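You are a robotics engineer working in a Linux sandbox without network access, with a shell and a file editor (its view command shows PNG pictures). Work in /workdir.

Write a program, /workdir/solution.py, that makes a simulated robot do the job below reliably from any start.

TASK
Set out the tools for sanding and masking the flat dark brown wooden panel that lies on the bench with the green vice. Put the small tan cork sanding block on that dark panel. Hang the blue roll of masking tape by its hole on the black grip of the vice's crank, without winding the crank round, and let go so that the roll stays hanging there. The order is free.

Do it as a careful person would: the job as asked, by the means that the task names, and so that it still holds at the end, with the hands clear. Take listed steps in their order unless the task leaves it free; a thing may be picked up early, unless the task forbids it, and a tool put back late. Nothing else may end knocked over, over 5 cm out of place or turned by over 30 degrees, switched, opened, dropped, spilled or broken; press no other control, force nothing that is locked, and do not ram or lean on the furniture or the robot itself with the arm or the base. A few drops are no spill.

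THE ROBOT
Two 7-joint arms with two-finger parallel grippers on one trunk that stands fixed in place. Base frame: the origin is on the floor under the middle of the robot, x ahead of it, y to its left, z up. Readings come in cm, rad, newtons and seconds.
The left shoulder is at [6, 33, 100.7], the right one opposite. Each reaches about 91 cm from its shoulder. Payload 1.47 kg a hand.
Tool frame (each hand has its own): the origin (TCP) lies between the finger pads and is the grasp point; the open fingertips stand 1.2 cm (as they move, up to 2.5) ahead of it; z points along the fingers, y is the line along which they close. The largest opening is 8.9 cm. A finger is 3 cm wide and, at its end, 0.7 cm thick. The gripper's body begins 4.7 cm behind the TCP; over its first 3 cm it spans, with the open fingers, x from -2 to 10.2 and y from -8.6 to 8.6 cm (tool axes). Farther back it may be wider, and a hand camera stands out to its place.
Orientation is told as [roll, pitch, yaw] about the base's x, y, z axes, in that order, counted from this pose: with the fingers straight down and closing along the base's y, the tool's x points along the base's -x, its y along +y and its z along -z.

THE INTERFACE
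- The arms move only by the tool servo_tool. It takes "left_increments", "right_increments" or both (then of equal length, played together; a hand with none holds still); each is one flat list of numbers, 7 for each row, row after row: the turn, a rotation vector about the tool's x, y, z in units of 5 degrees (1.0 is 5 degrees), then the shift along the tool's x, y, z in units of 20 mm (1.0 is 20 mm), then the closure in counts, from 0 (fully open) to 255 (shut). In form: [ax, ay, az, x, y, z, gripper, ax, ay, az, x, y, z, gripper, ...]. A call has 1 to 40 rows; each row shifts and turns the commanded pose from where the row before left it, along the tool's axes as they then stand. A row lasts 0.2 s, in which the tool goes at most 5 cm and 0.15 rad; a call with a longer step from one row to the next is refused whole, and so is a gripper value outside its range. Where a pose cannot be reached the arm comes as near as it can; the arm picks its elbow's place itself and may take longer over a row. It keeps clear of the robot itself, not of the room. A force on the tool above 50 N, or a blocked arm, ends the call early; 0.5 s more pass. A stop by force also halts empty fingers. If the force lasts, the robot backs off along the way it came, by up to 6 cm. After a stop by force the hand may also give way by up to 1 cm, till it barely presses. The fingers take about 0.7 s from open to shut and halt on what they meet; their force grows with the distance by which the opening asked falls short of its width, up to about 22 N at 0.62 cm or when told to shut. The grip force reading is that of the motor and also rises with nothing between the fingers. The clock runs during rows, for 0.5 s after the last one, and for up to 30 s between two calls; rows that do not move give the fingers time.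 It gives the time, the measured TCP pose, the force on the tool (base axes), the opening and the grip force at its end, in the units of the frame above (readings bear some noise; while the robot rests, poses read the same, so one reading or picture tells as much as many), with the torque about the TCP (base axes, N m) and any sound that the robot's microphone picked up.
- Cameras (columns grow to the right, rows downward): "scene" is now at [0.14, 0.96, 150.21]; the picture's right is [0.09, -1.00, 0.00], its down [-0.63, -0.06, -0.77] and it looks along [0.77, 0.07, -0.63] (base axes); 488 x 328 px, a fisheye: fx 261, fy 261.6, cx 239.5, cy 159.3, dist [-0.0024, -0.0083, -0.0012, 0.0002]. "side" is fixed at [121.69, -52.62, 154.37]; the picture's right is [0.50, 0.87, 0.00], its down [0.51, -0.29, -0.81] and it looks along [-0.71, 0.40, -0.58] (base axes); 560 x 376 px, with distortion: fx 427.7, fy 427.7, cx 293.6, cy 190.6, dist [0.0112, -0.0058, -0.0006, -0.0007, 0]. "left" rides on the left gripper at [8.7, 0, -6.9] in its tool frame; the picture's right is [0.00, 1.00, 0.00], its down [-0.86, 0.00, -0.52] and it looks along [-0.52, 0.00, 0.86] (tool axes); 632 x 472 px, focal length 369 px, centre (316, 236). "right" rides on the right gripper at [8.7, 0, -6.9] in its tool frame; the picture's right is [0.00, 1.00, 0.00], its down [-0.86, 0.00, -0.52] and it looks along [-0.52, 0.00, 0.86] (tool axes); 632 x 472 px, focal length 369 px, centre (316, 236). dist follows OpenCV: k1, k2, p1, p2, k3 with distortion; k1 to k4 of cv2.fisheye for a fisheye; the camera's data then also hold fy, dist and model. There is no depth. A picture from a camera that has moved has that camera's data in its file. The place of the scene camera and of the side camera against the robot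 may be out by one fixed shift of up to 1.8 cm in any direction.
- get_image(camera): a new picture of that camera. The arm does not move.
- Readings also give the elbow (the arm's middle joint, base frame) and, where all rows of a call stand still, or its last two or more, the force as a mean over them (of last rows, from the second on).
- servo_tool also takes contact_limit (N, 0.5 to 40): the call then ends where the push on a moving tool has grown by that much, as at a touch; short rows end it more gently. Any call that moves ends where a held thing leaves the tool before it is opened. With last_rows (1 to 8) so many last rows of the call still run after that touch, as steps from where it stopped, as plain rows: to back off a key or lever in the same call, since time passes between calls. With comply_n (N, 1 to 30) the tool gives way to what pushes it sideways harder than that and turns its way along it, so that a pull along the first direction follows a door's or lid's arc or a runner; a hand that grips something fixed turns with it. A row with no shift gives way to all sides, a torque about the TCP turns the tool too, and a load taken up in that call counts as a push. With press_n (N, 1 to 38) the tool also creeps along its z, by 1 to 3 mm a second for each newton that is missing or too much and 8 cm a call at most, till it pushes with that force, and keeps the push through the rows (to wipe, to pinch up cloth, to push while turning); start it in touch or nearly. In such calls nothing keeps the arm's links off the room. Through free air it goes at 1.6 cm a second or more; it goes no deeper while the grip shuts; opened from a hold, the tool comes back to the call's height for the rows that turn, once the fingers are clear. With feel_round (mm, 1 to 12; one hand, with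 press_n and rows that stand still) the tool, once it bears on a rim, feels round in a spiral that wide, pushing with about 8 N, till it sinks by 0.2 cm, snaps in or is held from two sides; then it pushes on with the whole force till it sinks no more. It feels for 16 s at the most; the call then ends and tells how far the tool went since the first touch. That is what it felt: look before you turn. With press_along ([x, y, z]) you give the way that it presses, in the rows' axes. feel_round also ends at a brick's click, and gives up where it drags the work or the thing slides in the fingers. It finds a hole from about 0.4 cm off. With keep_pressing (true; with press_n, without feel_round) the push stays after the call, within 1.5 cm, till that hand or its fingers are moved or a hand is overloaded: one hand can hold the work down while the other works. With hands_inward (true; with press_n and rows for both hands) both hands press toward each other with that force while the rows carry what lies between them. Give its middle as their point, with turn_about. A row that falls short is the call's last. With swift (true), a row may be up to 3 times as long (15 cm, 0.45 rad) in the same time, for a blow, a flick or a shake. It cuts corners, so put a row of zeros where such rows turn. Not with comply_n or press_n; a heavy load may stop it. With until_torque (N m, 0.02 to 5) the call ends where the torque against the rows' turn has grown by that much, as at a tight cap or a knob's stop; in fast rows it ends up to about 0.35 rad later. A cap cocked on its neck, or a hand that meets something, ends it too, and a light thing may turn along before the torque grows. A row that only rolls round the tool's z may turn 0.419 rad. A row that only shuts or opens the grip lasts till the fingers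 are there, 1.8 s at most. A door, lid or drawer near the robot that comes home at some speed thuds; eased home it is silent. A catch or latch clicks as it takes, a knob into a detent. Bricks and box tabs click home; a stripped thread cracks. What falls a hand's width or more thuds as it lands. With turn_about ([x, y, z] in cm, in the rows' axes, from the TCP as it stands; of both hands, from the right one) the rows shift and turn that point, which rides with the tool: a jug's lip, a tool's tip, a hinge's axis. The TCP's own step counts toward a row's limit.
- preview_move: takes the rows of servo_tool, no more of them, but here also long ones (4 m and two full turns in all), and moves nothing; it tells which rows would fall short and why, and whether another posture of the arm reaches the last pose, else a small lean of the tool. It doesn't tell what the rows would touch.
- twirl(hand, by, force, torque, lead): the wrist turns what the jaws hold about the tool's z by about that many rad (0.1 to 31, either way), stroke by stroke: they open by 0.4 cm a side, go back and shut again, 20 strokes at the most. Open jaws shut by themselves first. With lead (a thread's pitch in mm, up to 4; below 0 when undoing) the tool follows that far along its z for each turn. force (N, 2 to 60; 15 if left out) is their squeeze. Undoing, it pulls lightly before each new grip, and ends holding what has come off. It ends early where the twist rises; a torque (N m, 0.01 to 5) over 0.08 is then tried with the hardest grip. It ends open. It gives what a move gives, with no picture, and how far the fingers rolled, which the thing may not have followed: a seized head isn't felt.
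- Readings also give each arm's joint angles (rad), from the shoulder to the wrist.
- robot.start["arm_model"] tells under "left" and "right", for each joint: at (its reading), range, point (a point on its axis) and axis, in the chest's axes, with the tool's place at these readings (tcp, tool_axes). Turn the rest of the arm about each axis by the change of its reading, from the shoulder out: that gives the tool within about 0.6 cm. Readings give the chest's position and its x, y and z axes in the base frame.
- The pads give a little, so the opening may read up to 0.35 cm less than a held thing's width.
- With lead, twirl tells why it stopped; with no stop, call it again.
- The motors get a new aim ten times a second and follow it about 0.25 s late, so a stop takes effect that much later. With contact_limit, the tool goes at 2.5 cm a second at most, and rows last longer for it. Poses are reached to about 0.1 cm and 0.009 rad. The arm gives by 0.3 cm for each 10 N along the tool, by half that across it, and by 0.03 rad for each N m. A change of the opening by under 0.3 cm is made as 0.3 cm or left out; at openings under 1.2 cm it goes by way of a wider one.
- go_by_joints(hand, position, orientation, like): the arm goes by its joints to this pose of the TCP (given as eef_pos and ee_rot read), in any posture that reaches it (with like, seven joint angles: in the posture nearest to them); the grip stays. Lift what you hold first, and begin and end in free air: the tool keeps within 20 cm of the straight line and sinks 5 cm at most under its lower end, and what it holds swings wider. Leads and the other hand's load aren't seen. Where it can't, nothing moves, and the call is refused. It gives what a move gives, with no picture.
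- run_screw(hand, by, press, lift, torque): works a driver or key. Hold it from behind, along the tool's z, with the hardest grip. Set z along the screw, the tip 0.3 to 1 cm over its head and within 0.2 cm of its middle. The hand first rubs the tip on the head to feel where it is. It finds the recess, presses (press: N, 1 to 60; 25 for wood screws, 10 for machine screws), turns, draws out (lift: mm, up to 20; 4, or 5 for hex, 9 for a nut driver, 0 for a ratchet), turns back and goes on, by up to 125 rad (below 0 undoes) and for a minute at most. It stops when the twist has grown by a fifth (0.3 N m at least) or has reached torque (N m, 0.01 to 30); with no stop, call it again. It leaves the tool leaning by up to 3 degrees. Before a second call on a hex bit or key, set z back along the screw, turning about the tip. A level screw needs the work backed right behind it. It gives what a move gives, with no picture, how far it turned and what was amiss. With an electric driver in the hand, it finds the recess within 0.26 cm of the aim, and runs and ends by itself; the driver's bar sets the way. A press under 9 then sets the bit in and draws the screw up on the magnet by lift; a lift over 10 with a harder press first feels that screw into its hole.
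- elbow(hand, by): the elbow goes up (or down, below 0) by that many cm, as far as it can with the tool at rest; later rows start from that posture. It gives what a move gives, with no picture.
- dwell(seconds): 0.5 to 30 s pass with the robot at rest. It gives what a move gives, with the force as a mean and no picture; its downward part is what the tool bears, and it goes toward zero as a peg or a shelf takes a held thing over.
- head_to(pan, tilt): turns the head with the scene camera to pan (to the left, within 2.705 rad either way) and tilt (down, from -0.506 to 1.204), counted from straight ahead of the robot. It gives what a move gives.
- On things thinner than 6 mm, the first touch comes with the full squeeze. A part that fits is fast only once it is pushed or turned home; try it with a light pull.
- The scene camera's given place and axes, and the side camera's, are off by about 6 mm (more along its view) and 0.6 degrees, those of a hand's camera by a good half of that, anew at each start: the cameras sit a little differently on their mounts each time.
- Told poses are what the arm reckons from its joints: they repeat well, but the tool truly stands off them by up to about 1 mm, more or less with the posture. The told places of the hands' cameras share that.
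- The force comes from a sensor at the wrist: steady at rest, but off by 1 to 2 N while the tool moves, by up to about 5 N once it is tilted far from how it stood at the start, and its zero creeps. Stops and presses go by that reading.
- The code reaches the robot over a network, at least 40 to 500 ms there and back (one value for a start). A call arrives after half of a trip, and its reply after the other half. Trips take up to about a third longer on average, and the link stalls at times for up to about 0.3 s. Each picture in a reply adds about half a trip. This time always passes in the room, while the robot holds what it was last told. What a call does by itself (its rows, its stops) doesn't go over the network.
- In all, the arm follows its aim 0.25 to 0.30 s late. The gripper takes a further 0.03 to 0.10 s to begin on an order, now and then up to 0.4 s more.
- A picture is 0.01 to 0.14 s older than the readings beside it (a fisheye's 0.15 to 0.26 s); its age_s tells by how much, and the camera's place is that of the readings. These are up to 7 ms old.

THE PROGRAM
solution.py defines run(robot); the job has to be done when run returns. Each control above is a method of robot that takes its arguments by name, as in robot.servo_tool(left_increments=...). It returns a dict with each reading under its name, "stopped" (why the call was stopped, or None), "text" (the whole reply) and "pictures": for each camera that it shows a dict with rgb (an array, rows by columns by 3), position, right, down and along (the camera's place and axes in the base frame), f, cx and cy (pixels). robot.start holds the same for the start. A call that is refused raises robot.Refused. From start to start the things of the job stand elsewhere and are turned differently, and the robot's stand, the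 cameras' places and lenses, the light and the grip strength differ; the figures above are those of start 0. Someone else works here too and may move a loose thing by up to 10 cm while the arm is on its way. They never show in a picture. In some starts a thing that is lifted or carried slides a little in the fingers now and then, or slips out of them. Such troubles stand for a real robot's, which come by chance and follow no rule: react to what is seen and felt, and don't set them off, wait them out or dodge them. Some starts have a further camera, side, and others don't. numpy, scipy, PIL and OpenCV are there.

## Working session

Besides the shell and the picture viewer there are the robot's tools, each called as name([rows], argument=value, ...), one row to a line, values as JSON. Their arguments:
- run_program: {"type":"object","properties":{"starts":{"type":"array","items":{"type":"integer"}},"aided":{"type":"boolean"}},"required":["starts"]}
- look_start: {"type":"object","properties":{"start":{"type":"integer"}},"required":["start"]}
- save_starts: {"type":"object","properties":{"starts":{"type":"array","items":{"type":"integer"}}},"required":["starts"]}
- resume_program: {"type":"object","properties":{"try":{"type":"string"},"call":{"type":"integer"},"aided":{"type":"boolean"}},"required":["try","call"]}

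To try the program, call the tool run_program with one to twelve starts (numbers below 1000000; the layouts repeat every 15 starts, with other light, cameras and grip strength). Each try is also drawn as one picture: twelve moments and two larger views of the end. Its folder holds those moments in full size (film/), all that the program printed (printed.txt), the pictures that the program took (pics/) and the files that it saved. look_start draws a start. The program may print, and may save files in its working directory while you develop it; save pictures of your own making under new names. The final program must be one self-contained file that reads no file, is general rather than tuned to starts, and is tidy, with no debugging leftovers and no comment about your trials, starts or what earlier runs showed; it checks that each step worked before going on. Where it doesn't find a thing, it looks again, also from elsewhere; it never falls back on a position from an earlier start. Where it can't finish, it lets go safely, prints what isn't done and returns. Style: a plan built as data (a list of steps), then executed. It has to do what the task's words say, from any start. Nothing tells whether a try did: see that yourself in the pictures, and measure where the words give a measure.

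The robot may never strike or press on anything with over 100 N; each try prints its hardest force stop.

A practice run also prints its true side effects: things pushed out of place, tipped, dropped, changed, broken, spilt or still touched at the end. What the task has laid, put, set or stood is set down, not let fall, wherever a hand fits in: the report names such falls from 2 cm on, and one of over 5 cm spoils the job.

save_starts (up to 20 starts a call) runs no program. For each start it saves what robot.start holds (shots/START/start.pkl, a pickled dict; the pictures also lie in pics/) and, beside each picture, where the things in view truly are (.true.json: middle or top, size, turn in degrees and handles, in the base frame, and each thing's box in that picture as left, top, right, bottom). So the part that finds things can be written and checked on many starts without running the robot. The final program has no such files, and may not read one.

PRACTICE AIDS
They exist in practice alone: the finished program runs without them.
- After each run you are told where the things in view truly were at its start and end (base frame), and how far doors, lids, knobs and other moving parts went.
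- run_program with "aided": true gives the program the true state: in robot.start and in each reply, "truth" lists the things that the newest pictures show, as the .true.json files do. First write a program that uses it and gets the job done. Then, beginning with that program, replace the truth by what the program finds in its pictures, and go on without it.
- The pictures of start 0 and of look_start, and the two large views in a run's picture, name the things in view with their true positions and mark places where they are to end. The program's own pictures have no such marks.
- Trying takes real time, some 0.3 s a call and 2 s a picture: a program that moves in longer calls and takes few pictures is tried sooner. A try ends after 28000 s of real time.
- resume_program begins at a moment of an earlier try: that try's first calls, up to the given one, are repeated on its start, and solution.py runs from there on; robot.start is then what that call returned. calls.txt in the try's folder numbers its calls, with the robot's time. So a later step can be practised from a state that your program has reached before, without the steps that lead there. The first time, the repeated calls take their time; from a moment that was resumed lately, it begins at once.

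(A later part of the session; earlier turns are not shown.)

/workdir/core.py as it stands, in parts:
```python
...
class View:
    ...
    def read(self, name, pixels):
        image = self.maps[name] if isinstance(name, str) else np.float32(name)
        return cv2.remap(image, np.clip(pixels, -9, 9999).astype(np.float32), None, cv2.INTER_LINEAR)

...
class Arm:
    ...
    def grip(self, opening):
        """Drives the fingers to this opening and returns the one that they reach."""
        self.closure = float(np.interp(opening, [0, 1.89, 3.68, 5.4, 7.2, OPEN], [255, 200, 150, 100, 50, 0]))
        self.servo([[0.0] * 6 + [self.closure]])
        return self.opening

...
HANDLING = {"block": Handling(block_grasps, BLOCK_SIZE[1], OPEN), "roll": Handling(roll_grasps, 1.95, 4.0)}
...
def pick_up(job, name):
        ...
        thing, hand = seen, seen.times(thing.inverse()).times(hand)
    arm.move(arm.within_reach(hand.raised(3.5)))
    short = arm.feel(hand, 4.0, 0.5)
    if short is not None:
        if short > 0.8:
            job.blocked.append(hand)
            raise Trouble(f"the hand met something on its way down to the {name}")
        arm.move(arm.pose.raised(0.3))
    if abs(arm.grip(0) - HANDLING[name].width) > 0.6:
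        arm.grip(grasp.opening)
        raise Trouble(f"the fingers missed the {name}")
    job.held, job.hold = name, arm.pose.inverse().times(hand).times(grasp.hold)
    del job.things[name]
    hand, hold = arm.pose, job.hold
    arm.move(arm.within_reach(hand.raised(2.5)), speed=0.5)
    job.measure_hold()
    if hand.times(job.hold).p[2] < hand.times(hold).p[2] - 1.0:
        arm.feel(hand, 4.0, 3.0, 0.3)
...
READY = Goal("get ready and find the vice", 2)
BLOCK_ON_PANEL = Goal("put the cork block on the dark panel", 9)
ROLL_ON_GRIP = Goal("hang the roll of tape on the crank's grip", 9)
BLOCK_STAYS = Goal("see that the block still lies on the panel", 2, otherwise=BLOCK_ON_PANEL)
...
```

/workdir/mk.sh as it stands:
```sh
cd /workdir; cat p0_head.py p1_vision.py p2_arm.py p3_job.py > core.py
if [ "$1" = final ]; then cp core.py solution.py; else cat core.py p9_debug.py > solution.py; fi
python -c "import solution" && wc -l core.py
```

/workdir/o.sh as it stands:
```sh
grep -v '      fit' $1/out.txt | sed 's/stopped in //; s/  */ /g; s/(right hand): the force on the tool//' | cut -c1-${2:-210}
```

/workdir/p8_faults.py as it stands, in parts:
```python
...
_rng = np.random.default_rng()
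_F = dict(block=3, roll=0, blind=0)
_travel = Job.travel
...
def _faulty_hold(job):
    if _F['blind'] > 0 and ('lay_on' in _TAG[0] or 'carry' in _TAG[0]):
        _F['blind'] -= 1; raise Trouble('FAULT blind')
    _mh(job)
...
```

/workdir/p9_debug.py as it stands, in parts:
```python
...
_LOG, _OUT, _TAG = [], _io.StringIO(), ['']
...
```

```bash
cd /workdir && sh o.sh runs/023_start208 175 | grep -v "swing\|survey\|^== locate\|choose_arm" | sed "s/q=\[[^]]*\]//; s/, ('waln[^)]*)//" | sed -n '12,175p'
```

```text
 look 6 [('cork', [90.0, -7.4, 89.7], -86.0, 0), ('mask', [67.0, -1.1, 89.2], 4.0, 0)]
== pick_up block 2.9
 grasp right 2.0 [88.08 -7.77 90.98] [0.08 0.81] 8.88 [0.5 0. 2.39]
 grip 8.88 8.89
 move t=33.1 r p=[ 87.6 -7.83 101. ] yl=[0.08 0.81]  F=[0.4, -0.7, -0.4] w=8.89 err [-0. 0.09 0.02] top 117.6
 look 8 [('cork', [90.0, -7.4, 89.7], -86.0, 0), ('mask', [67.0, -1.1, 89.2], 4.0, 0)]
 move t=35.0 r p=[87.94 -7.63 94.74] yl=[0.07 0.81]  F=[-0.2, -1.7, -0.7] w=8.89 err [ 0.03 0.01 -0.04] top 94.8
 look 9 [('cork', [90.0, -7.4, 89.7], -86.0, 0), ('mask', [67.0, -1.1, 89.2], 4.0, 0)]
 move t=36.5 r p=[87.95 -7.62 94.48] yl=[0.08 0.81]  F=[0.3, -1.2, -0.6] w=8.89 err [-0.05 -0.04 -0. ] top 94.5
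 move t=38.6 r p=[87.98 -7.64 90.99] yl=[0.08 0.81]  F=[0.1, -1.8, 0.0] w=8.89 err [-0.02 -0.06 0.01] top 91.0
 grip 0 6.2
 move t=42.0 r p=[88. -7.6 93.48] yl=[0.08 0.81]  F=[0.5, -1.2, -1.2] w=6.2 err [ 0.02 0.04 -0.01] top 93.5
 look 10 [('cork', [90.0, -7.5, 92.2], -85.0, 0), ('mask', [67.0, -1.1, 89.2], 4.0, 0)]
 hold [ 0.52 -0.02 2.34] tilt 0.81
== lay_on_panel 3.2
 move t=44.5 r p=[ 86.07 -17.28 95.6 ] yl=[0.35 0.81]  F=[0.3, -0.8, -0.7] w=0.0 row 6 (right hand): the held thing left the tool; the
>>> While trying to put the cork block on the dark panel: row 6 (right hand): the held thing left the tool; the commanded pose is now the measured one
 grip 0 0.0
 move t=47.2 r p=[ 86.04 -17.26 103.6 ] yl=[0.35 0.81]  F=[0.0, -0.8, -0.4] w=0.0 err [-0.03 -0.03 -0.01] top 103.6
 move t=50.6 r p=[ 83.87 -17.74 118.85] yl=[0.35 0.81]  F=[0.3, -0.7, -0.2] w=0.0 err [ 0.04 -0.05 -0.15] top 119.0
 grip 8.88 8.89
 look 11 [('cork', [89.4, -11.0, 89.7], -80.0, 0), ('mask', [67.0, -1.1, 89.2], 4.0, 0)]
 look 12 [('cork', [89.4, -11.0, 89.7], -80.0, 0), ('mask', [67.0, -1.1, 89.2], 4.0, 0)]
== pick_up block 3.8
 grasp right 2.8 [ 88.93 -11.23 90.98] [0.18 0.81] 7.4 [-0.53 0. 1.3 ]
 grip 7.4 7.39
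 move t=63.0 r p=[ 88.97 -11.24 101.08] yl=[0.17 0.81]  F=[-0.3, -0.8, -0.3] w=7.39 err [ 0.04 -0.01 0.1 ] top 118.1
 look 14 [('cork', [89.4, -11.0, 89.7], -80.0, 0), ('mask', [67.0, -1.1, 89.2], 4.0, 0)]
 move t=64.8 r p=[ 88.86 -11.15 94.71] yl=[0.17 0.81]  F=[-0.3, -1.7, -0.2] w=7.39 err [ 0.04 -0. -0.07] top 94.8
 look 15 [('cork', [89.4, -11.0, 89.7], -80.0, 0), ('mask', [67.0, -1.1, 89.2], 4.0, 0)]
 move t=66.3 r p=[ 88.92 -11.09 94.5 ] yl=[0.17 0.81]  F=[-0.1, -0.9, -0.4] w=7.39 err [0.03 0.01 0.02] top 94.5
 move t=68.4 r p=[ 88.88 -11.13 91.06] yl=[0.17 0.81]  F=[0.3, -1.2, 0.6] w=7.39 err [-0.01 -0.03 0.08] top 91.0
 grip 0 6.2
 move t=71.8 r p=[ 88.86 -11.09 93.57] yl=[0.17 0.81]  F=[-0.4, -1.6, 0.5] w=6.01 err [0.02 0. 0.05] top 93.5
 look 16 [('cork', [89.4, -11.0, 89.7], -80.0, 0), ('mask', [67.0, -1.1, 89.2], 4.0, 0)]
 hold [-1.85 -0.04 2.36] tilt 0.93
 move t=73.4 r p=[ 88.86 -11.09 93.57] yl=[0.17 0.82]  F=[0.9, -1.3, 0.5] w=6.01 row 3  changed by as much as was asked; the err [0.02 
 grip 8.88 8.89
>>> While trying to put the cork block on the dark panel: the block slid down in the fingers
 move t=76.4 r p=[ 88.86 -11.07 101.55] yl=[0.17 0.81]  F=[0.2, -1.2, -0.5] w=8.89 err [ 0. 0.02 -0.01] top 101.6
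 move t=79.2 r p=[ 82.91 -12.56 118.95] yl=[0.17 0.81]  F=[-0.3, -1.0, -0.9] w=8.89 err [ 0.09 0.11 -0.05] top 119.0
 look 17 [('cork', [89.4, -11.0, 89.7], -80.0, 0), ('mask', [67.0, -1.1, 89.2], 4.0, 0)]
 look 18 [('cork', [89.4, -11.0, 89.7], -80.0, 0), ('mask', [67.0, -1.1, 89.2], 4.0, 0)]
== pick_up block 4.5
 grasp right 2.8 [ 88.98 -11.19 90.98] [0.18 0.81] 7.4 [-0.53 0. 1.3 ]
 grip 7.4 7.39
 move t=88.6 r p=[ 88.97 -11.16 100.92] yl=[0.18 0.81]  F=[-0.2, -1.2, -0.1] w=7.39 err [-0.01 0.03 -0.06] top 118.2
 look 20 [('cork', [89.4, -11.0, 89.7], -80.0, 0), ('mask', [67.0, -1.1, 89.2], 4.0, 0)]
 move t=90.7 r p=[ 88.82 -11.14 94.71] yl=[0.18 0.81]  F=[-0.4, -0.5, -0.5] w=7.39 err [-0.04 -0.02 -0.07] top 94.8
 look 21 [('cork', [89.4, -11.0, 89.7], -80.0, 0), ('mask', [67.0, -1.1, 89.2], 4.0, 0)]
 move t=92.1 r p=[ 89.04 -11.09 94.6 ] yl=[0.18 0.81]  F=[0.0, -0.9, -0.5] w=7.39 err [0.08 0. 0.12] top 94.5
 move t=94.3 r p=[ 88.92 -11.11 90.96] yl=[0.18 0.81]  F=[0.6, -0.9, -0.4] w=7.39 err [-0.04 -0.02 -0.02] top 91.0
 grip 0 6.2
 move t=97.7 r p=[ 88.9 -11.12 93.43] yl=[0.18 0.81]  F=[-0.2, -1.2, -1.2] w=6.2 err [-0.02 -0.04 -0.02] top 93.4
 look 22 [('cork', [89.4, -11.0, 91.6], -80.0, 1), ('mask', [67.0, -1.1, 89.2], 4.0, 0)]
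 hold [-0.88 0.01 1.57] tilt 0.81
== lay_on_panel 4.8
 move t=100.4 r p=[ 87.01 -18.57 95.85] yl=[0.1 0.81]  F=[-0.3, -1.2, -0.9] w=6.2 err [0.09 0.06 0.03] top 96.8
FAULT drop block [ 87.45 -18.58 94.1 ]
 grip 8.88 8.89
 grip 0 0.0
>>> While trying to put the cork block on the dark panel: FAULT drop
 grip 0 0.0
 move t=105.6 r p=[ 86.92 -18.63 98.87] yl=[0.1 0.81]  F=[0.3, -1.3, -0.3] w=0.0 row 3 (right hand): the held thing left the tool; the 
>>> While trying to put the cork block on the dark panel: row 3 (right hand): the held thing left the tool; the commanded pose is now the measured one
 move t=108.5 r p=[ 84.11 -19.04 119. ] yl=[0.1 0.81]  F=[0.0, -1.3, -0.8] w=0.0 err [-0.1 0.07 0. ] top 119.0
 grip 8.88 8.89
 look 23 [('cork', [87.9, -15.7, 90.9], -84.0, 16), ('mask', [67.0, -1.1, 89.2], 4.0, 0)]
 look 24 [('cork', [87.9, -15.7, 90.9], -84.0, 16), ('mask', [67.0, -1.1, 89.2], 4.0, 0)]
== pick_up block 5.6
 grasp right 4.6 [ 87.3 -15.95 93.35] [0.07 0.68] 8.88 [-1.25 0. 2.36]
 grip 8.88 8.89
 move t=119.0 r p=[ 87.09 -15.9 103.37] yl=[0.07 0.68]  F=[0.3, -1.1, -0.2] w=8.89 err [0.04 0.1 0.02] top 118.6
 look 26 [('cork', [87.9, -15.7, 90.9], -84.0, 16), ('mask', [67.0, -1.1, 89.2], 4.0, 0)]
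 move t=120.9 r p=[ 87.32 -15.77 97.5 ] yl=[0.08 0.67]  F=[0.2, -1.2, 0.1] w=8.89 err [-0.05 0.02 0.06] top 97.4
 look 27 [('cork', [87.9, -15.7, 90.9], -84.0, 16), ('mask', [67.0, -1.1, 89.2], 4.0, 0)]
 move t=122.4 r p=[ 87.52 -15.84 96.99] yl=[0.08 0.67]  F=[0.1, -1.3, -0.3] w=8.89 err [ 0.04 -0.03 -0.02] top 97.0
 move t=124.5 r p=[ 87.41 -15.77 93.5 ] yl=[0.08 0.67]  F=[0.3, -1.2, -0.5] w=8.89 err [-0.07 0.04 -0.01] top 93.5
 grip 0 6.51
 move t=127.9 r p=[ 87.46 -15.8 95.94] yl=[0.08 0.67]  F=[0.2, -0.6, -1.3] w=6.31 err [ 0.01 0. -0.12] top 96.1
 look 28 [('cork', [87.8, -15.9, 93.1], -85.0, 12), ('mask', [67.0, -1.1, 89.2], 4.0, 0)]
 hold [-1.55 0.1 2.68] tilt 0.69
== lay_on_panel 6.0
 move t=129.8 r p=[ 87.28 -16.63 97.57] yl=[0.06 0.67]  F=[-0.3, -1.3, -0.8] w=6.31 err [ 0.02 -0.03 0.07] top 97.5
FAULT drop block [ 87.73 -16.68 94.44]
 grip 8.88 8.89
 grip 0 0.0
>>> While trying to put the cork block on the dark panel: FAULT drop
 grip 0 0.0
 move t=136.7 r p=[ 80.38 -17.93 119.09] yl=[0.06 0.67]  F=[-0.1, -1.3, -0.6] w=0.0 err [-0.04 0.07 0.09] top 119.0
 grip 8.88 8.89
 look 29 [('cork', [87.7, -14.0, 90.6], -97.0, 19), ('mask', [67.0, -1.1, 89.2], 4.0, 0)]
 look 30 [('cork', [87.7, -14.0, 90.6], -97.0, 19), ('mask', [67.0, -1.1, 89.2], 4.0, 0)]
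== pick_up block 6.6
 grasp right 6.0 [ 87.15 -13.99 93.4 ] [-0.25 0.81] 8.88 [-1.47 -0. 2.2 ]
 grip 8.88 8.89
 move t=147.2 r p=[ 87.12 -14.04 103.4 ] yl=[-0.25 0.81]  F=[0.6, -1.4, -0.5] w=8.89 err [-0.03 -0.05 -0. ] top 118.1
 look 32 [('cork', [87.7, -14.0, 90.6], -97.0, 19), ('mask', [67.0, -1.1, 89.2], 4.0, 0)]
 move t=149.1 r p=[ 87.14 -13.83 97.2 ] yl=[-0.26 0.81]  F=[0.4, -1.7, -1.0] w=8.89 err [ 0.01 0.1 -0. ] top 97.2
 look 33 [('cork', [87.7, -14.0, 90.6], -97.0, 19), ('mask', [67.0, -1.1, 89.2], 4.0, 0)]
 move t=150.6 r p=[ 87.13 -14.01 96.91] yl=[-0.25 0.81]  F=[0.3, -1.5, -0.8] w=8.89 err [ 0.01 -0.04 -0.05] top 97.0
 move t=152.7 r p=[ 87.15 -14.05 93.44] yl=[-0.24 0.81]  F=[0.1, -1.3, 0.0] w=8.89 err [ 0.03 -0.08 -0.02] top 93.5
 grip 0 6.49
 move t=156.1 r p=[ 87.14 -14.07 95.98] yl=[-0.24 0.81]  F=[-0.1, -1.7, -0.7] w=4.49 row 4 (right hand): the held thing left the tool;
>>> While trying to put the cork block on the dark panel: row 4 (right hand): the held thing left the tool; the commanded pose is now the measured one
 grip 0 0.0
 move t=158.8 r p=[ 87.13 -14.07 103.99] yl=[-0.24 0.81]  F=[0.2, -1.2, -1.1] w=0.0 err [-0.01 0. 0. ] top 104.0
 move t=161.3 r p=[ 81.59 -15.42 118.97] yl=[-0.24 0.81]  F=[0.3, -1.4, -0.3] w=0.0 err [ 0.06 -0.04 -0.03] top 119.0
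 grip 8.88 8.89
 look 34 [('cork', [87.6, -14.5, 89.7], -108.0, 0), ('mask', [67.0, -1.1, 89.2], 4.0, 0)]
 look 35 [('cork', [87.6, -14.5, 89.7], -108.0, 0), ('mask', [67.0, -1.1, 89.2], 4.0, 0)]
== pick_up block 7.4
 grasp right 4.9 [ 87.17 -14.47 92.28] [-0.31 0.81] 8.88 [-1.47 -0. 2.2 ]
 grip 8.88 8.89
 move t=172.0 r p=[ 87.25 -14.5 102.41] yl=[-0.31 0.81]  F=[0.4, -1.6, -0.2] w=8.89 err [ 0.08 -0.03 0.13] top 118.1
 look 37 [('cork', [87.6, -14.5, 89.7], -108.0, 0), ('mask', [67.0, -1.1, 89.2], 4.0, 0)]
 move t=173.8 r p=[ 87.1 -14.29 96.02] yl=[-0.31 0.81]  F=[0.1, -1.7, 0.0] w=8.89 err [-0. 0.03 -0.06] top 96.1
 look 38 [('cork', [87.6, -14.5, 89.7], -108.0, 0), ('mask', [67.0, -1.1, 89.2], 4.0, 0)]
 move t=175.3 r p=[ 87.21 -14.34 95.82] yl=[-0.31 0.81]  F=[0.3, -1.4, 0.1] w=8.89 err [ 0.02 -0.01 0.04] top 95.8
 move t=177.5 r p=[ 87.19 -14.28 92.25] yl=[-0.31 0.81]  F=[0.8, -1.5, -0.5] w=8.89 err [-0. 0.05 -0.03] top 92.3
 grip 0 6.2
 move t=180.9 r p=[ 87.21 -14.35 94.7 ] yl=[-0.3 0.81]  F=[0.5, -1.9, -1.3] w=6.2 err [ 0.01 -0.05 -0.14] top 94.8
 look 39 [('cork', [87.6, -14.4, 92.1], -108.0, 0), ('mask', [67.0, -1.1, 89.2], 4.0, 0)]
 hold [-1.66 -0.04 2.35] tilt 0.76
== lay_on_panel 7.8
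 move t=183.8 r p=[ 86. -20.01 96.93] yl=[-0.3 0.79]  F=[0.1, -1.5, -0.2] w=0.0 row 6 (right hand): the held thing left the tool; the 
>>> While trying to put the cork block on the dark panel: row 6 (right hand): the held thing left the tool; the commanded pose is now the measured one
 grip 0 0.0
 move t=187.9 r p=[ 82.05 -20.63 118.96] yl=[-0.3 0.79]  F=[0.4, -2.0, -0.8] w=0.0 err [ 0.01 0.02 -0.04] top 119.0
 grip 8.88 8.89
 look 40 [('cork', [88.7, -14.1, 89.7], -115.0, 0), ('mask', [67.0, -1.1, 89.2], 4.0, 0)]
 look 41 [('cork', [88.7, -14.1, 89.7], -115.0, 0), ('mask', [67.0, -1.1, 89.2], 4.0, 0)]
== pick_up block 8.7
 grasp right 6.3 [ 86.85 -13.41 92.28] [-0.31 0.81] 8.88 [-0.44 -0. 3.29]
 grip 8.88 8.89
 move t=198.8 r p=[ 86.71 -13.47 102.32] yl=[-0.31 0.81]  F=[0.3, -1.7, -0.5] w=8.89 err [ 0.1 -0. 0.04] top 118.1
 look 43 [('cork', [88.7, -14.1, 89.7], -115.0, 0), ('mask', [67.0, -1.1, 89.2], 4.0, 0)]
 move t=200.7 r p=[ 86.74 -13.32 96.04] yl=[-0.3 0.81]  F=[0.1, -1.6, -0.6] w=8.89 err [-0.02 -0. -0.04] top 96.1
 look 44 [('cork', [88.7, -14.1, 89.7], -115.0, 0), ('mask', [67.0, -1.1, 89.2], 4.0, 0)]
 move t=202.2 r p=[ 86.78 -13.23 95.79] yl=[-0.3 0.81]  F=[0.0, -1.7, -0.4] w=8.89 err [0.02 0.05 0.01] top 95.8
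 move t=204.5 r p=[ 86.71 -13.28 92.22] yl=[-0.3 0.81]  F=[0.7, -1.7, -1.2] w=8.89 err [-0.05 -0. -0.06] top 92.3
 grip 0 6.2
 move t=207.9 r p=[ 86.7 -13.36 94.8 ] yl=[-0.3 0.81]  F=[0.2, -1.3, -1.9] w=6.2 err [-0.02 -0.12 -0.03] top 94.8
 look 45 [('cork', [88.7, -14.1, 92.1], -112.0, 0), ('mask', [67.0, -1.1, 89.2], 4.0, 0)]
 hold [-0.37 0.23 3.26] tilt 0.8
== lay_on_panel 9.1
 move t=211.2 r p=[ 82.52 -29.54 96.5 ] yl=[-0.29 0.8 ]  F=[0.0, -2.0, -1.4] w=6.2 err [ 0.02 0.06 -0.04] top 97.7
 look 46 [('cork', [84.6, -30.3, 93.8], -111.0, 1), ('mask', [67.0, -1.1, 89.2], 4.0, 0)]
 hold [-0.4 0.27 3.23] tilt 0.8
 move t=212.7 r p=[ 82.5 -29.57 95.99] yl=[-0.29 0.81]  F=[0.5, -1.7, -1.1] w=6.2 err [-0.03 -0. -0.04] top 96.0
 move t=214.7 r p=[ 82.57 -29.55 94.21] yl=[-0.29 0.81]  F=[0.0, -1.5, 0.2] w=6.2 row 6  changed by as much as was asked; the err [0.0
 grip 8.88 8.89
== check_on_panel 9.4
 move t=219.2 r p=[ 82.51 -29.63 118.95] yl=[-0.29 0.8 ]  F=[0.5, -1.5, -0.7] w=8.89 err [-0.05 -0.07 -0.05] top 119.0
 look 47 [('cork', [84.6, -30.3, 91.5], -111.0, 0), ('mask', [67.0, -1.1, 89.2], 4.0, 0)]
== measure_grip 9.6
 look 48 [('cork', [84.6, -30.3, 91.5], -111.0, 0), ('mask', [67.0, -1.1, 89.2], 4.0, 0)]
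== pick_up roll 9.8
 grasp right 0.0 [67.9 -5.74 90.8 ] [0.17 0. ] 4.6 [ 0. -4.58 1.55]
 grip 4.6 4.6
 move t=229.6 r p=[ 66.71 -6.34 100.87] yl=[ 0.18 -0.01]  F=[-0.3, 0.2, 0.5] w=4.6 err [-0.05 -0.1 0.07] top 119.0
 look 50 [('cork', [84.6, -30.3, 91.5], -111.0, 0), ('mask', [67.0, -1.1, 89.2], 4.0, 0)]
 move t=231.5 r p=[67.91 -5.75 94.55] yl=[0.17 0.01]  F=[0.5, 0.3, 0.3] w=4.6 err [ 0.03 -0.03 -0.05] top 94.6
 look 51 [('cork', [84.6, -30.3, 91.5], -111.0, 0), ('mask', [67.0, -1.1, 89.2], 4.0, 0)]
```

```bash
cd /workdir && for r in 194 185 232; do sh o.sh runs/023_start$r 200 | sed "s/q=\[[^]]*\]//; s/, ('waln.*//" | grep -B9 "fingers missed" | grep "look\|grip\|grasp"; echo; done
```

```text
 grip 8.88 8.87
 look 22 [('cork', [40.2, -69.0, 90.6], -87.0, 19)
 look 23 [('cork', [40.2, -69.0, 90.6], -87.0, 19)
 grip 0 6.87
 grip 8.88 8.87
 grip 8.88 8.87
 look 27 [('cork', [40.2, -69.0, 90.6], -87.0, 19)
 look 28 [('cork', [40.2, -69.0, 90.6], -87.0, 19)
 grip 0 6.84
 grip 8.88 8.84

 grip 8.88 8.89
 look 31 [('cork', [78.8, -1.4, 90.7], 96.0, 21)
 look 32 [('cork', [78.8, -1.4, 90.7], 96.0, 21)
 grip 0 0.0
 grip 8.88 8.85

 grip 8.88 8.88
 look 26 [('cork', [82.2, -34.0, 90.7], -102.0, 21)
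 look 27 [('cork', [82.2, -34.0, 90.7], -102.0, 21)
 grip 0 2.04
 grip 8.88 8.88
```

```bash
cd /workdir && sh o.sh runs/023_start208 200 | grep -v "swing\|survey\|^== locate\|choose_arm" | sed "s/q=\[[^]]*\]//; s/('cork[^)]*), //; s/('waln[^)]*), //" | sed -n '176,240p'; grep -h "left the tool" runs/0*/out.txt | grep "move" | sed "s/q=\[[^]]*\]//; s/F=.*w=/w=/" | cut -c1-110
```

```text
 move t=233.0 r p=[67.85 -5.7 94.32] yl=[ 0.17 -0. ]  F=[0.3, 0.2, -0.2] w=4.6 err [-0.04 0. 0.02] top 94.3
 move t=235.1 r p=[67.83 -5.69 90.79] yl=[ 0.18 -0. ]  F=[0.3, -0.2, 0.0] w=4.6 err [-0.06 0.01 -0.01] top 90.8
 grip 0 2.0
 move t=237.8 r p=[67.91 -5.69 93.23] yl=[ 0.18 -0. ]  F=[0.4, 0.3, -1.5] w=2.0 err [ 0.07 0. -0.06] top 93.3
 look 52 [('mask', [66.9, -1.2, 91.7], 5.0, 0)]
 hold [ 0. -4.43 1.5 ] tilt -0.01
== carry_to_grip 10.1
 move t=240.4 r p=[63.4 -5.97 97.01] yl=[0.13 0.01]  F=[-0.1, 0.2, -0.3] w=0.0 row 5 (right hand): the held thing left the tool; the commanded pose is now the er
>>> While trying to hang the roll of tape on the crank's grip: row 5 (right hand): the held thing left the tool; the commanded pose is now the measured one
 grip 0 0.0
== measure_grip 10.6
 move t=244.7 r p=[ 55.7 -9.6 119.03] yl=[0.13 0.01]  F=[-0.1, 0.4, -0.1] w=0.0 err [-0.01 -0.01 0.03] top 119.0
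 grip 8.88 8.89
 look 53 [('mask', [65.2, -1.2, 89.2], 7.0, 0)]
== pick_up roll 10.9
 grasp right 0.0 [66.76 -5.56 90.8 ] [0.35 0. ] 4.6 [-0. -4.58 1.55]
 grip 4.6 4.55
 move t=253.3 r p=[ 66.57 -5.7 100.82] yl=[0.35 0.01]  F=[0.2, 0.2, -0.5] w=4.55 err [ 0.04 -0.03 0.02] top 119.0
 look 55 [('mask', [65.2, -1.2, 89.2], 7.0, 0)]
 move t=255.2 r p=[66.76 -5.43 94.73] yl=[0.35 0. ]  F=[-0.2, 0.3, 0.5] w=4.55 err [-0.07 0.05 0.13] top 94.6
 look 56 [('mask', [65.2, -1.2, 89.2], 7.0, 0)]
 move t=256.7 r p=[66.89 -5.57 94.21] yl=[0.35 0. ]  F=[-0.3, -0.2, -0.3] w=4.55 err [ 0.02 -0.05 -0.09] top 94.3
 move t=258.8 r p=[66.83 -5.54 90.82] yl=[ 0.35 -0. ]  F=[-0.1, 0.3, -0.1] w=4.55 err [-0.04 -0.02 0.02] top 90.8
 grip 0 1.91
 move t=261.6 r p=[66.87 -5.48 93.27] yl=[ 0.35 -0. ]  F=[0.1, 0.3, -1.4] w=1.91 err [ 0.05 0.06 -0.03] top 93.3
 look 57 [('mask', [65.4, -1.3, 91.7], 6.0, 0)]
 hold [ 0.14 -4.37 1.49] tilt -0.0
== carry_to_grip 11.3
 move t=267.2 r p=[38.7 3.06 99.78] yl=[-0. 0.87]  F=[0.7, -1.1, -1.4] w=1.91 err [-0.07 -0.01 0.03] top 99.8
 elbow t=268.2 r p=[38.73 3.05 99.81] yl=[-0. 0.87]  F=[0.7, -1.1, -1.6] w=1.91 
 move t=271.1 r p=[39.04 10.4 98.78] yl=[-0.01 1.57]  F=[0.3, -2.2, -1.5] w=1.91 err [-0.01 0.03 0.02] top 98.8
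 look 58 [('mask', [40.7, 14.8, 98.8], -91.0, 90)]
 hold [ 0.14 -4.31 1.53] tilt -0.01
 move t=272.6 r p=[39.05 10.36 98.77] yl=[-0.01 1.56]  F=[0.2, -2.1, -1.4] w=1.91 err [ 0.04 -0.07 -0. ] top 98.8
== hang_on_grip 11.8
 move t=276.2 r p=[46.24 10.39 98.78] yl=[-0.01 1.56]  F=[0.2, -1.7, -1.6] w=1.87 err [0.03 0. 0.01] top 98.8
 look 59 [('mask', [47.6, 14.8, 98.8], -88.0, 89)]
 hold [ 0.11 -4.33 1.19] tilt -0.01
 move t=279.3 r p=[46.2 10.51 97.27] yl=[-0.01 1.57]  F=[0.8, -1.9, -0.4] w=1.87 row 10  changed by as much as was asked; the err [ 0.05 -0.06 1.02] top 96.2
 grip 4.0 4.0
 move t=283.4 r p=[37.65 10.6 97.28] yl=[-0.01 1.57]  F=[0.6, -1.7, -0.5] w=4.0 err [-0.04 0.04 0.01] top 97.3
== check_hanging 11.9
 look 60 [('mask', [47.5, 15.0, 97.3], -91.0, 90)]
== check_on_panel 12.0
 move t=289.1 r p=[ 37.69 10.56 119.06] yl=[-0.01 1.56]  F=[0.4, -1.7, -0.9] w=4.0 err [ 0.04 -0.04 0.06] top 119.0
 grip 8.88 8.89
 look 61 [('mask', [47.5, 15.0, 97.3], -91.0, 90)]
== clear_hands 12.2
>>> Done: get ready and find the vice
>>> Done: put the cork block on the dark panel
>>> Done: hang the roll of tape on the crank's grip
>>> Done: take the hands clear
  move t=40.9 r p=[ 86.7  -11.6   96.98] yl=[0.01 0.82]  w=0.0 stopped in row 5 (right hand): the held thing l
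  move t=65.3 r p=[ 85.62 -15.44 100.51] yl=[0.13 0.76]  w=0.0 stopped in row 8 (right hand): the held thing l
  move t=42.5 r p=[ 76.17 -28.28  96.13] yl=[-0.1   0.25]  w=0.0 stopped in row 13 (right hand): the held thin
  move t=53.0 r p=[ 80.7  -30.73  97.61] yl=[-0.02  0.55]  w=0.0 stopped in row 9 (right hand): the held thing
  move t=69.6 r p=[ 60.05 -65.17  95.09] yl=[-1.45  0.01]  w=0.0 stopped in row 7 (right hand): the held thing
  move t=40.0 r p=[ 79.61 -47.47  96.  ] yl=[0.06 0.42]  w=0.0 stopped in row 13 (right hand): the held thing 
  move t=45.1 r p=[ 76.61 -33.36  96.27] yl=[-0.11  0.22]  w=0.0 stopped in row 15 (right hand): the held thin
  move t=45.3 r p=[ 85.35 -16.5   95.58] yl=[0.07 0.81]  w=0.0 stopped in row 10 (right hand): the held thing 
  move t=114.5 r p=[ 82.3  -28.14  96.08] yl=[0.01 0.51]  w=0.0 stopped in row 4 (right hand): the held thing 
  move t=41.2 r p=[ 84.42 -22.84  95.88] yl=[-0.06  0.66]  w=0.0 stopped in row 8 (right hand): the held thing
  move t=62.8 r p=[ 86.12 -19.94  94.81] yl=[0.04 0.54]  w=1.68 stopped in row 4 (right hand): the held thing 
  move t=52.5 r p=[ 78.56 -14.13  95.66] yl=[-0.47  0.66]  w=0.0 stopped in row 6 (right hand): the held thing
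  move t=140.2 r p=[ 84.2  -14.7   96.68] yl=[-0.26  0.95]  w=0.0 stopped in row 5 (right hand): the held thin
  move t=53.2 r p=[ 80.89 -24.76  94.15] yl=[-0.06  0.26]  w=0.0 stopped in row 11 (right hand): the held thin
  move t=106.3 r p=[ 79.87 -32.42  95.6 ] yl=[-0.09  0.26]  w=0.0 stopped in row 5 (right hand): the held thin
  move t=44.5 r p=[ 86.07 -17.28  95.6 ] yl=[0.35 0.81]  w=0.0 stopped in row 6 (right hand): the held thing l
  move t=105.6 r p=[ 86.92 -18.63  98.87] yl=[0.1  0.81]  w=0.0 stopped in row 3 (right hand): the held thing 
  move t=156.1 r p=[ 87.14 -14.07  95.98] yl=[-0.24  0.81]  w=4.49 stopped in row 4 (right hand): the held thi
  move t=183.8 r p=[ 86.   -20.01  96.93] yl=[-0.3   0.79]  w=0.0 stopped in row 6 (right hand): the held thin
  move t=240.4 r p=[63.4  -5.97 97.01] yl=[0.13 0.01]  w=0.0 stopped in row 5 (right hand): the held thing lef
  move t=48.8 r p=[ 80.24 -19.71  94.15] yl=[-0.03  0.26]  w=0.0 stopped in row 9 (right hand): the held thing
  move t=155.9 r p=[ 84.09 -32.32  94.68] yl=[-0.26  0.41]  w=0.0 stopped in row 4 (right hand): the held thin
```

```bash
cd /workdir && python - <<'EOF'
s=open('p3_job.py').read()
s=s.replace('if abs(arm.grip(0) - HANDLING[name].width) > 0.6:\n        arm.grip(grasp.opening)','if abs(arm.grip(0) - HANDLING[name].width) > 1.0:\n        arm.grip(grasp.opening)')
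s=s.replace('on the dark panel", 9)','on the dark panel", 14)').replace('crank\'s grip", 9)','crank\'s grip", 14)')
open('p3_job.py','w').write(s)
s=open('p8_faults.py').read()
s=s.replace("_F = dict(block=3, roll=0, blind=0)","_F = dict(block=1, roll=0)\n_B = dict(block=2, roll=2)")
s=s.replace("""    if _F['blind'] > 0 and ('lay_on' in _TAG[0] or 'carry' in _TAG[0]):
        _F['blind'] -= 1; raise""","""    if _B[job.held] > 0 and ('lay_on' in _TAG[0] or 'carry' in _TAG[0]):
        _B[job.held] -= 1; raise""")
open('p8_faults.py','w').write(s)
EOF
sh mk.sh; cat core.py p8_faults.py p9_debug.py > solution.py && python -c "import solution"
```

```text
1222 core.py
```

run_program(starts=[234,235,236,237], aided=true)

```text
start 234: the program ran to its end; ended at 269 s after 166 calls; force stops 0; side effects: none; picture: runs/024_start234/film.png
truly, at the start (base frame, cm): cork sanding block middle [82.7, -7.0, 89.7], turned 106.0 degrees; walnut top panel middle [82.5, -28.0, 88.9], turned -90.0 degrees; masking tape middle [65.7, 6.5, 89.2], turned 142.0 degrees; bench vice crank middle [44.9, 20.0, 97.3], turned to 0.0 degrees (shut 0.0, open 2400.0); bench vice jaw middle [52.8, 20.0, 95.4], slid to 0.0 (shut 0.0, open 6.0); wooden dowel middle [58.0, -23.3, 88.7], turned -90.0 degrees; parts bin middle [62.0, -24.0, 91.6], turned -90.0 degrees; wooden dowel middle [61.5, -24.4, 88.7], turned -90.0 degrees; brass spike middle [58.0, -34.4, 89.5], turned -90.0 degrees; wooden dowel middle [65.0, -24.6, 88.7], turned -90.0 degrees; parts bin middle [62.0, -34.5, 91.6], turned -90.0 degrees; brass spike middle [61.5, -34.5, 89.5], turned -90.0 degrees
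truly, at the end (base frame, cm): cork sanding block middle [82.2, -27.9, 91.5], turned 90.0 degrees; walnut top panel middle [82.5, -28.0, 88.9], turned -90.0 degrees; masking tape middle [42.7, 20.0, 97.2], turned 118.0 degrees; first woofer screw middle [68.3, -64.4, 104.3], slid to 0.0 (shut 0.0, open 1.4); bench vice crank middle [44.9, 20.0, 97.3], turned to 0.0 degrees (shut 0.0, open 2400.0)
truly, parts that move: bench vice crank turns from 0 (shut) to 2400 (open) degrees: 0 at the start, 0 to 0 on the way, 0 at the end; bench vice jaw slides from 0 (shut) to 60 (open) mm: 0 at the start, 0 to 0 on the way, 0 at the end; fourth woofer screw slides from 0 (shut) to 14 (open) mm: 0 at the start, 0 to 0 on the way, 0 at the end; first woofer screw slides from 0 (shut) to 14 (open) mm: 0 at the start, 0 to 0 on the way, 0 at the end
While trying to put the cork block on the dark panel: FAULT drop
While trying to put the cork block on the dark panel: the block slid down in the fingers
While trying to put the cork block on the dark panel: the fingers missed the block
While trying to put the cork block on the dark panel: FAULT blind
While making safe: FAULT blind
While trying to hang the roll of tape on the crank's grip: FAULT blind
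While making safe: FAULT blind
Done: get ready and find the vice
Done: put the cork block on the dark panel
Done: hang the roll of tape on the crank's grip
Done: take the hands clear

start 235: the program ran to its end; ended at 233 s after 144 calls; force stops 0; side effects: none; picture: runs/024_start235/film.png
truly, at the start (base frame, cm): cork sanding block middle [93.1, -12.4, 89.7], turned 98.0 degrees; walnut top panel middle [77.1, -33.6, 88.9], turned 99.0 degrees; masking tape middle [68.8, -9.4, 89.2], turned -133.0 degrees; bench vice crank middle [44.9, 15.0, 97.3], turned to 0.0 degrees (shut 0.0, open 2400.0); bench vice jaw middle [52.8, 15.0, 95.4], slid to 0.0 (shut 0.0, open 6.0); wooden dowel middle [53.5, -23.7, 88.7], turned -90.0 degrees; parts bin middle [57.5, -24.4, 91.6], turned -90.0 degrees; wooden dowel middle [57.0, -24.8, 88.7], turned -90.0 degrees; brass spike middle [53.5, -34.8, 89.5], turned -90.0 degrees; wooden dowel middle [60.5, -25.0, 88.7], turned -90.0 degrees; parts bin middle [57.5, -34.9, 91.6], turned -90.0 degrees; brass spike middle [57.0, -34.9, 89.5], turned -90.0 degrees; brass spike middle [60.5, -34.7, 89.5], turned -90.0 degrees
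truly, at the end (base frame, cm): cork sanding block middle [77.0, -33.9, 91.5], turned 98.0 degrees; walnut top panel middle [77.1, -33.6, 88.9], turned 99.0 degrees; masking tape middle [42.6, 15.0, 97.2], turned -91.0 degrees; rubber foot middle [53.5, -45.4, 88.8], turned -90.0 degrees; parts bin middle [57.5, -45.4, 91.6], turned -90.0 degrees; rubber foot middle [57.0, -46.0, 88.8], turned -90.0 degrees
truly, parts that move: bench vice crank turns from 0 (shut) to 2400 (open) degrees: 0 at the start, 0 to 0 on the way, 0 at the end; bench vice jaw slides from 0 (shut) to 60 (open) mm: 0 at the start, 0 to 0 on the way, 0 at the end
While trying to put the cork block on the dark panel: FAULT drop
While trying to put the cork block on the dark panel: FAULT blind
While making safe: FAULT blind
While trying to put the cork block on the dark panel: the block has moved
While trying to hang the roll of tape on the crank's grip: FAULT blind
While making safe: FAULT blind
Done: get ready and find the vice
Done: put the cork block on the dark panel
Done: hang the roll of tape on the crank's grip
Done: take the hands clear

start 236: the program ran to its end; ended at 215 s after 133 calls; force stops 0; side effects: none; picture: runs/024_start236/film.png
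truly, at the start (base frame, cm): cork sanding block middle [82.1, -0.5, 89.7], turned -70.0 degrees; walnut top panel middle [84.7, -20.2, 88.9], turned -89.0 degrees; masking tape middle [65.3, -2.9, 89.2], turned 115.0 degrees; bench vice crank middle [49.9, 20.0, 97.3], turned to 0.0 degrees (shut 0.0, open 2400.0); bench vice jaw middle [57.8, 20.0, 95.4], slid to 0.0 (shut 0.0, open 6.0); wooden dowel middle [58.5, -18.5, 88.7], turned -90.0 degrees; parts bin middle [62.5, -19.2, 91.6], turned -90.0 degrees; wooden dowel middle [62.0, -19.6, 88.7], turned -90.0 degrees; brass spike middle [58.5, -29.6, 89.5], turned -90.0 degrees; wooden dowel middle [65.5, -19.8, 88.7], turned -90.0 degrees; brass spike middle [62.0, -29.7, 89.5], turned -90.0 degrees; parts bin middle [62.5, -29.7, 91.6], turned -90.0 degrees; brass spike middle [65.5, -29.5, 89.5], turned -90.0 degrees; rubber foot middle [58.5, -40.2, 88.8], turned -90.0 degrees; parts bin middle [62.5, -40.2, 91.6], turned -90.0 degrees; rubber foot middle [62.0, -40.8, 88.8], turned -90.0 degrees
truly, at the end (base frame, cm): cork sanding block middle [84.3, -20.1, 91.5], turned -89.0 degrees; walnut top panel middle [84.7, -20.2, 88.9], turned -89.0 degrees; masking tape middle [47.5, 20.0, 97.2], turned 90.0 degrees
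truly, parts that move: bench vice crank turns from 0 (shut) to 2400 (open) degrees: 0 at the start, 0 to 0 on the way, 0 at the end; bench vice jaw slides from 0 (shut) to 60 (open) mm: 0 at the start, 0 to 0 on the way, 0 at the end; first woofer screw slides from 0 (shut) to 14 (open) mm: 0 at the start, 0 to 0 on the way, 0 at the end; second woofer screw slides from 0 (shut) to 14 (open) mm: 0 at the start, 0 to 0 on the way, 0 at the end; fourth woofer screw slides from 0 (shut) to 14 (open) mm: 0 at the start, 0 to 0 on the way, 0 at the end
While trying to put the cork block on the dark panel: FAULT drop
While trying to put the cork block on the dark panel: FAULT blind
While making safe: FAULT blind
While trying to hang the roll of tape on the crank's grip: FAULT blind
While making safe: FAULT blind
Done: get ready and find the vice
Done: put the cork block on the dark panel
Done: hang the roll of tape on the crank's grip
Done: take the hands clear

start 237: the program ran to its end; ended at 275 s after 187 calls; force stops 0; side effects: none; picture: runs/024_start237/film.png
truly, at the start (base frame, cm): cork sanding block middle [74.7, 4.2, 89.7], turned 97.0 degrees; walnut top panel middle [77.0, -19.1, 88.9], turned -105.0 degrees; masking tape middle [56.1, 6.7, 89.2], turned -95.0 degrees; bench vice crank middle [44.9, 20.0, 97.3], turned to 0.0 degrees (shut 0.0, open 2400.0); bench vice jaw middle [52.8, 20.0, 95.4], slid to 0.0 (shut 0.0, open 6.0); wooden dowel middle [53.5, -16.2, 88.7], turned -90.0 degrees; parts bin middle [57.5, -16.9, 91.6], turned -90.0 degrees; wooden dowel middle [57.0, -17.3, 88.7], turned -90.0 degrees; brass spike middle [53.5, -27.3, 89.5], turned -90.0 degrees; wooden dowel middle [60.5, -17.5, 88.7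], turned -90.0 degrees; parts bin middle [57.5, -27.4, 91.6], turned -90.0 degrees; brass spike middle [57.0, -27.4, 89.5], turned -90.0 degrees; brass spike middle [60.5, -27.2, 89.5], turned -90.0 degrees; rubber foot middle [53.5, -37.9, 88.8], turned -90.0 degrees; parts bin middle [57.5, -37.9, 91.6], turned -90.0 degrees
truly, at the end (base frame, cm): cork sanding block middle [76.6, -18.9, 91.5], turned 119.0 degrees; walnut top panel middle [77.0, -19.1, 88.9], turned -105.0 degrees; masking tape middle [42.6, 20.0, 97.3], turned -91.0 degrees; rubber foot middle [53.5, -37.9, 88.8], turned -90.0 degrees; bench vice crank middle [44.9, 20.0, 97.3], turned to 0.0 degrees (shut 0.0, open 2400.0)
truly, parts that move: bench vice crank turns from 0 (shut) to 2400 (open) degrees: 0 at the start, 0 to 0 on the way, 0 at the end; bench vice jaw slides from 0 (shut) to 60 (open) mm: 0 at the start, 0 to 0 on the way, 0 at the end
While trying to put the cork block on the dark panel: the block has moved
While trying to put the cork block on the dark panel: stopped in row 5 (right hand): the held thing left the tool; the commanded pose is now the measured one
While trying to put the cork block on the dark panel: FAULT blind
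While making safe: FAULT blind
While trying to put the cork block on the dark panel: something is in the way under the block
While trying to put the cork block on the dark panel: the block slid down in the fingers
While trying to hang the roll of tape on the crank's grip: FAULT blind
While making safe: FAULT blind
Done: get ready and find the vice
Done: put the cork block on the dark panel
Done: hang the roll of tape on the crank's grip
Done: take the hands clear
```

```bash
cd /workdir && sh o.sh runs/024_start237 175 | grep -v "swing\|survey\|^== locate\|choose_arm" | sed "s/q=\[[^]]*\]//; s/, ('waln.*//" | grep -B16 -A22 "in the way"; echo; sh o.sh runs/024_start234 200 | grep -v "swing\|survey\|^== locate\|choose_arm" | sed "s/q=\[[^]]*\]//; s/('cork[^)]*), //; s/('waln[^)]*), //" | tail -32
```

```text
 look 25 [('cork', [66.3, -0.8, 89.7], 118.0, 0)
 move t=106.0 r p=[66.03 -0.92 94.67] yl=[0.49 0.27]  F=[0.2, -0.1, 0.5] w=7.39 err [-0.03 -0.02 0.02] top 94.7
 look 26 [('cork', [66.3, -0.8, 89.7], 118.0, 0)
 move t=107.1 r p=[66.16 -0.92 94.32] yl=[0.49 0.27]  F=[0.1, -0.1, 0.3] w=7.39 err [ 0.05 -0.02 -0.03] top 94.4
 move t=109.1 r p=[66.1 -0.93 90.88] yl=[0.5 0.28]  F=[0.2, -0.1, 0.2] w=7.39 err [-0.01 -0.03 0.03] top 90.9
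 grip 0 6.19
 move t=112.0 r p=[66.09 -0.87 93.37] yl=[0.5 0.27]  F=[0.2, -0.1, -0.6] w=6.19 err [-0.01 0.06 -0.04] top 93.4
 look 27 [('cork', [66.3, -0.7, 92.2], 118.0, 0)
 hold [-0.2 0.01 1.54] tilt 0.2
== lay_on_panel 6.6
 move t=115.9 r p=[ 76.43 -18.92 95.62] yl=[-0.26 0.21]  F=[0.0, 0.2, -0.3] w=6.19 err [0.05 0.04 0.08] top 96.7
 look 28 [('cork', [76.5, -18.9, 94.4], 75.0, 4)
 hold [-0.22 0.04 1.62] tilt 0.19
 move t=117.5 r p=[ 76.42 -18.99 95.17] yl=[-0.27 0.19]  F=[-0.7, -0.1, 1.8] w=6.0 err [ 0.02 -0.06 0.04] top 95.1
 move t=118.7 r p=[ 76.39 -19. 95.17] yl=[-0.27 0.19]  F=[-0.1, 0.0, 1.0] w=6.0 row 3  changed by as much as was asked; the err [-0.01
 move t=120.0 r p=[ 76.4 -18.99 95.17] yl=[-0.27 0.19]  F=[-0.2, 0.0, 0.8] w=6.0 row 4  changed by as much as was asked; the err [-0. 
>>> While trying to put the cork block on the dark panel: something is in the way under the block
 grip 0 6.0
 move t=124.5 r p=[64.16 -4.07 93.85] yl=[0.47 0.19]  F=[0.3, 0.1, -0.3] w=6.0 err [-0.14 -0.08 0.02] top 96.6
 look 29 [('cork', [64.3, -3.9, 90.2], 117.0, 0)
 hold [-0.48 0.01 3.53] tilt 0.16
 move t=125.7 r p=[64.38 -4.05 95.29] yl=[0.47 0.16]  F=[0.3, -0.1, -0.4] w=6.0 err [ 0.08 -0.03 0.03] top 95.3
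 move t=127.6 r p=[64.33 -3.97 93.36] yl=[0.47 0.17]  F=[0.0, -0.3, 0.7] w=6.0 row 6  changed by as much as was asked; the err [0.03 0.
 grip 8.88 8.87
 move t=130.4 r p=[ 64.27 -3.89 101.32] yl=[0.47 0.17]  F=[0.0, -0.1, 0.1] w=8.87 err [-0.06 0.08 -0.04] top 101.4
 move t=133.0 r p=[ 60.14 -6.09 119.07] yl=[0.47 0.17]  F=[0.1, -0.1, 0.0] w=8.87 err [ 0.12 -0.08 0.07] top 119.0
 look 30 [('cork', [64.4, -3.9, 89.7], 117.0, 0)
 look 31 [('cork', [64.4, -3.9, 89.7], 117.0, 0)
== pick_up block 8.1
 grasp right 0.3 [64.2 -3.75 90.71] [0.45 0.14] 8.88 [-0.03 0. 1.01]
 grip 8.88 8.87
 move t=140.2 r p=[ 64.17 -3.69 100.65] yl=[0.45 0.13]  F=[0.0, 0.0, 0.3] w=8.87 err [-0.03 0.06 -0.06] top 119.0
 look 33 [('cork', [64.4, -3.9, 89.7], 117.0, 0)
 move t=141.7 r p=[64.25 -3.95 94.54] yl=[0.45 0.13]  F=[0.1, -0.2, 0.4] w=8.87 err [-0. -0.02 0.03] top 94.5
 look 34 [('cork', [64.4, -3.9, 89.7], 117.0, 0)
 move t=142.8 r p=[64.42 -4.01 94.22] yl=[0.47 0.13]  F=[0.1, -0.2, 0.2] w=8.87 err [ 0.05 -0.05 0.01] top 94.2
 move t=144.9 r p=[64.34 -3.94 90.72] yl=[0.47 0.13]  F=[0.1, -0.2, 0.2] w=8.87 err [-0.03 0.02 0.01] top 90.7
 grip 0 6.19
 move t=148.0 r p=[64.32 -3.93 93.36] yl=[0.47 0.14]  F=[0.0, 0.0, 1.0] w=6.0 err [-0.03 0.02 0.12] top 93.2

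 move t=227.8 r p=[65.25 -7.9 94.35] yl=[0.34 0.01]  F=[-0.2, 0.6, 0.0] w=4.59 err [ 0.09 -0.06 0.05] top 94.3
 move t=230.0 r p=[65.18 -7.8 90.79] yl=[ 0.35 -0. ]  F=[0.2, 0.6, 0.3] w=4.59 err [ 0.02 0.04 -0.01] top 90.8
 grip 0 2.05
 move t=232.8 r p=[65.16 -7.84 93.33] yl=[ 0.35 -0. ]  F=[-0.1, 0.8, -1.0] w=2.05 err [-0.03 -0.05 0.01] top 93.3
 look 45 [('mask', [63.6, -3.6, 91.7], -161.0, 0)]
 hold [ 0.11 -4.41 1.51] tilt -0.01
== carry_to_grip 10.2
 move t=238.1 r p=[34.14 8.16 99.84] yl=[0.01 0.86]  F=[0.1, 0.5, -0.6] w=2.05 err [0.09 0.13 0.05] top 99.8
 elbow t=239.0 r p=[34.18 8.15 99.87] yl=[0.01 0.86]  F=[0.1, 0.5, -0.5] w=2.05 
 move t=241.9 r p=[34.13 15.45 98.85] yl=[0.01 1.57]  F=[0.1, 0.8, -0.8] w=2.05 err [-0.03 0.12 0.05] top 98.8
 look 46 [('mask', [35.7, 20.0, 98.8], 94.0, 90)]
 hold [ 0.06 -4.4 1.48] tilt -0.01
 move t=243.2 r p=[34.17 15.33 98.8 ] yl=[0.01 1.56]  F=[0.3, 0.6, -0.8] w=2.05 err [-0.02 -0. -0.06] top 98.9
== hang_on_grip 10.4
 move t=246.8 r p=[41.44 15.36 98.81] yl=[0.02 1.55]  F=[-0.1, 0.5, -0.5] w=2.05 err [ 0.05 -0.08 -0.05] top 98.9
 look 47 [('mask', [42.9, 20.0, 98.7], 141.0, 89)]
 hold [ 0.07 -4.42 1.51] tilt -0.02
 move t=249.9 r p=[41.14 15.57 97.23] yl=[0.02 1.56]  F=[-0.1, 0.0, 1.2] w=2.05 row 10  changed by as much as was asked; the err [ 0.18 -0.05 0.93] top 96.3
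 grip 4.0 4.0
 move t=254.0 r p=[32.65 15.41 97.22] yl=[0.01 1.56]  F=[-0.2, 0.7, 0.5] w=4.0 err [ 0.01 -0.04 0. ] top 97.2
== check_hanging 10.5
 look 48 [('mask', [42.7, 20.0, 97.2], 118.0, 90)]
== check_on_panel 10.5
 move t=258.5 r p=[ 32.7 15.47 107.21] yl=[0.01 1.55]  F=[-0.1, 0.5, 0.2] w=4.0 err [ 0.05 0.06 -11.79] top 119.0
 move t=265.2 r p=[ 75.15 -27.86 118.89] yl=[0.07 0.65]  F=[0.1, 0.6, 0.3] w=4.0 err [ 0.15 0.15 -0.1 ] top 119.0
 grip 8.88 8.87
 look 49 [('mask', [42.7, 20.0, 97.2], 118.0, 90)]
== clear_hands 10.7
>>> Done: get ready and find the vice
>>> Done: put the cork block on the dark panel
>>> Done: hang the roll of tape on the crank's grip
>>> Done: take the hands clear
```

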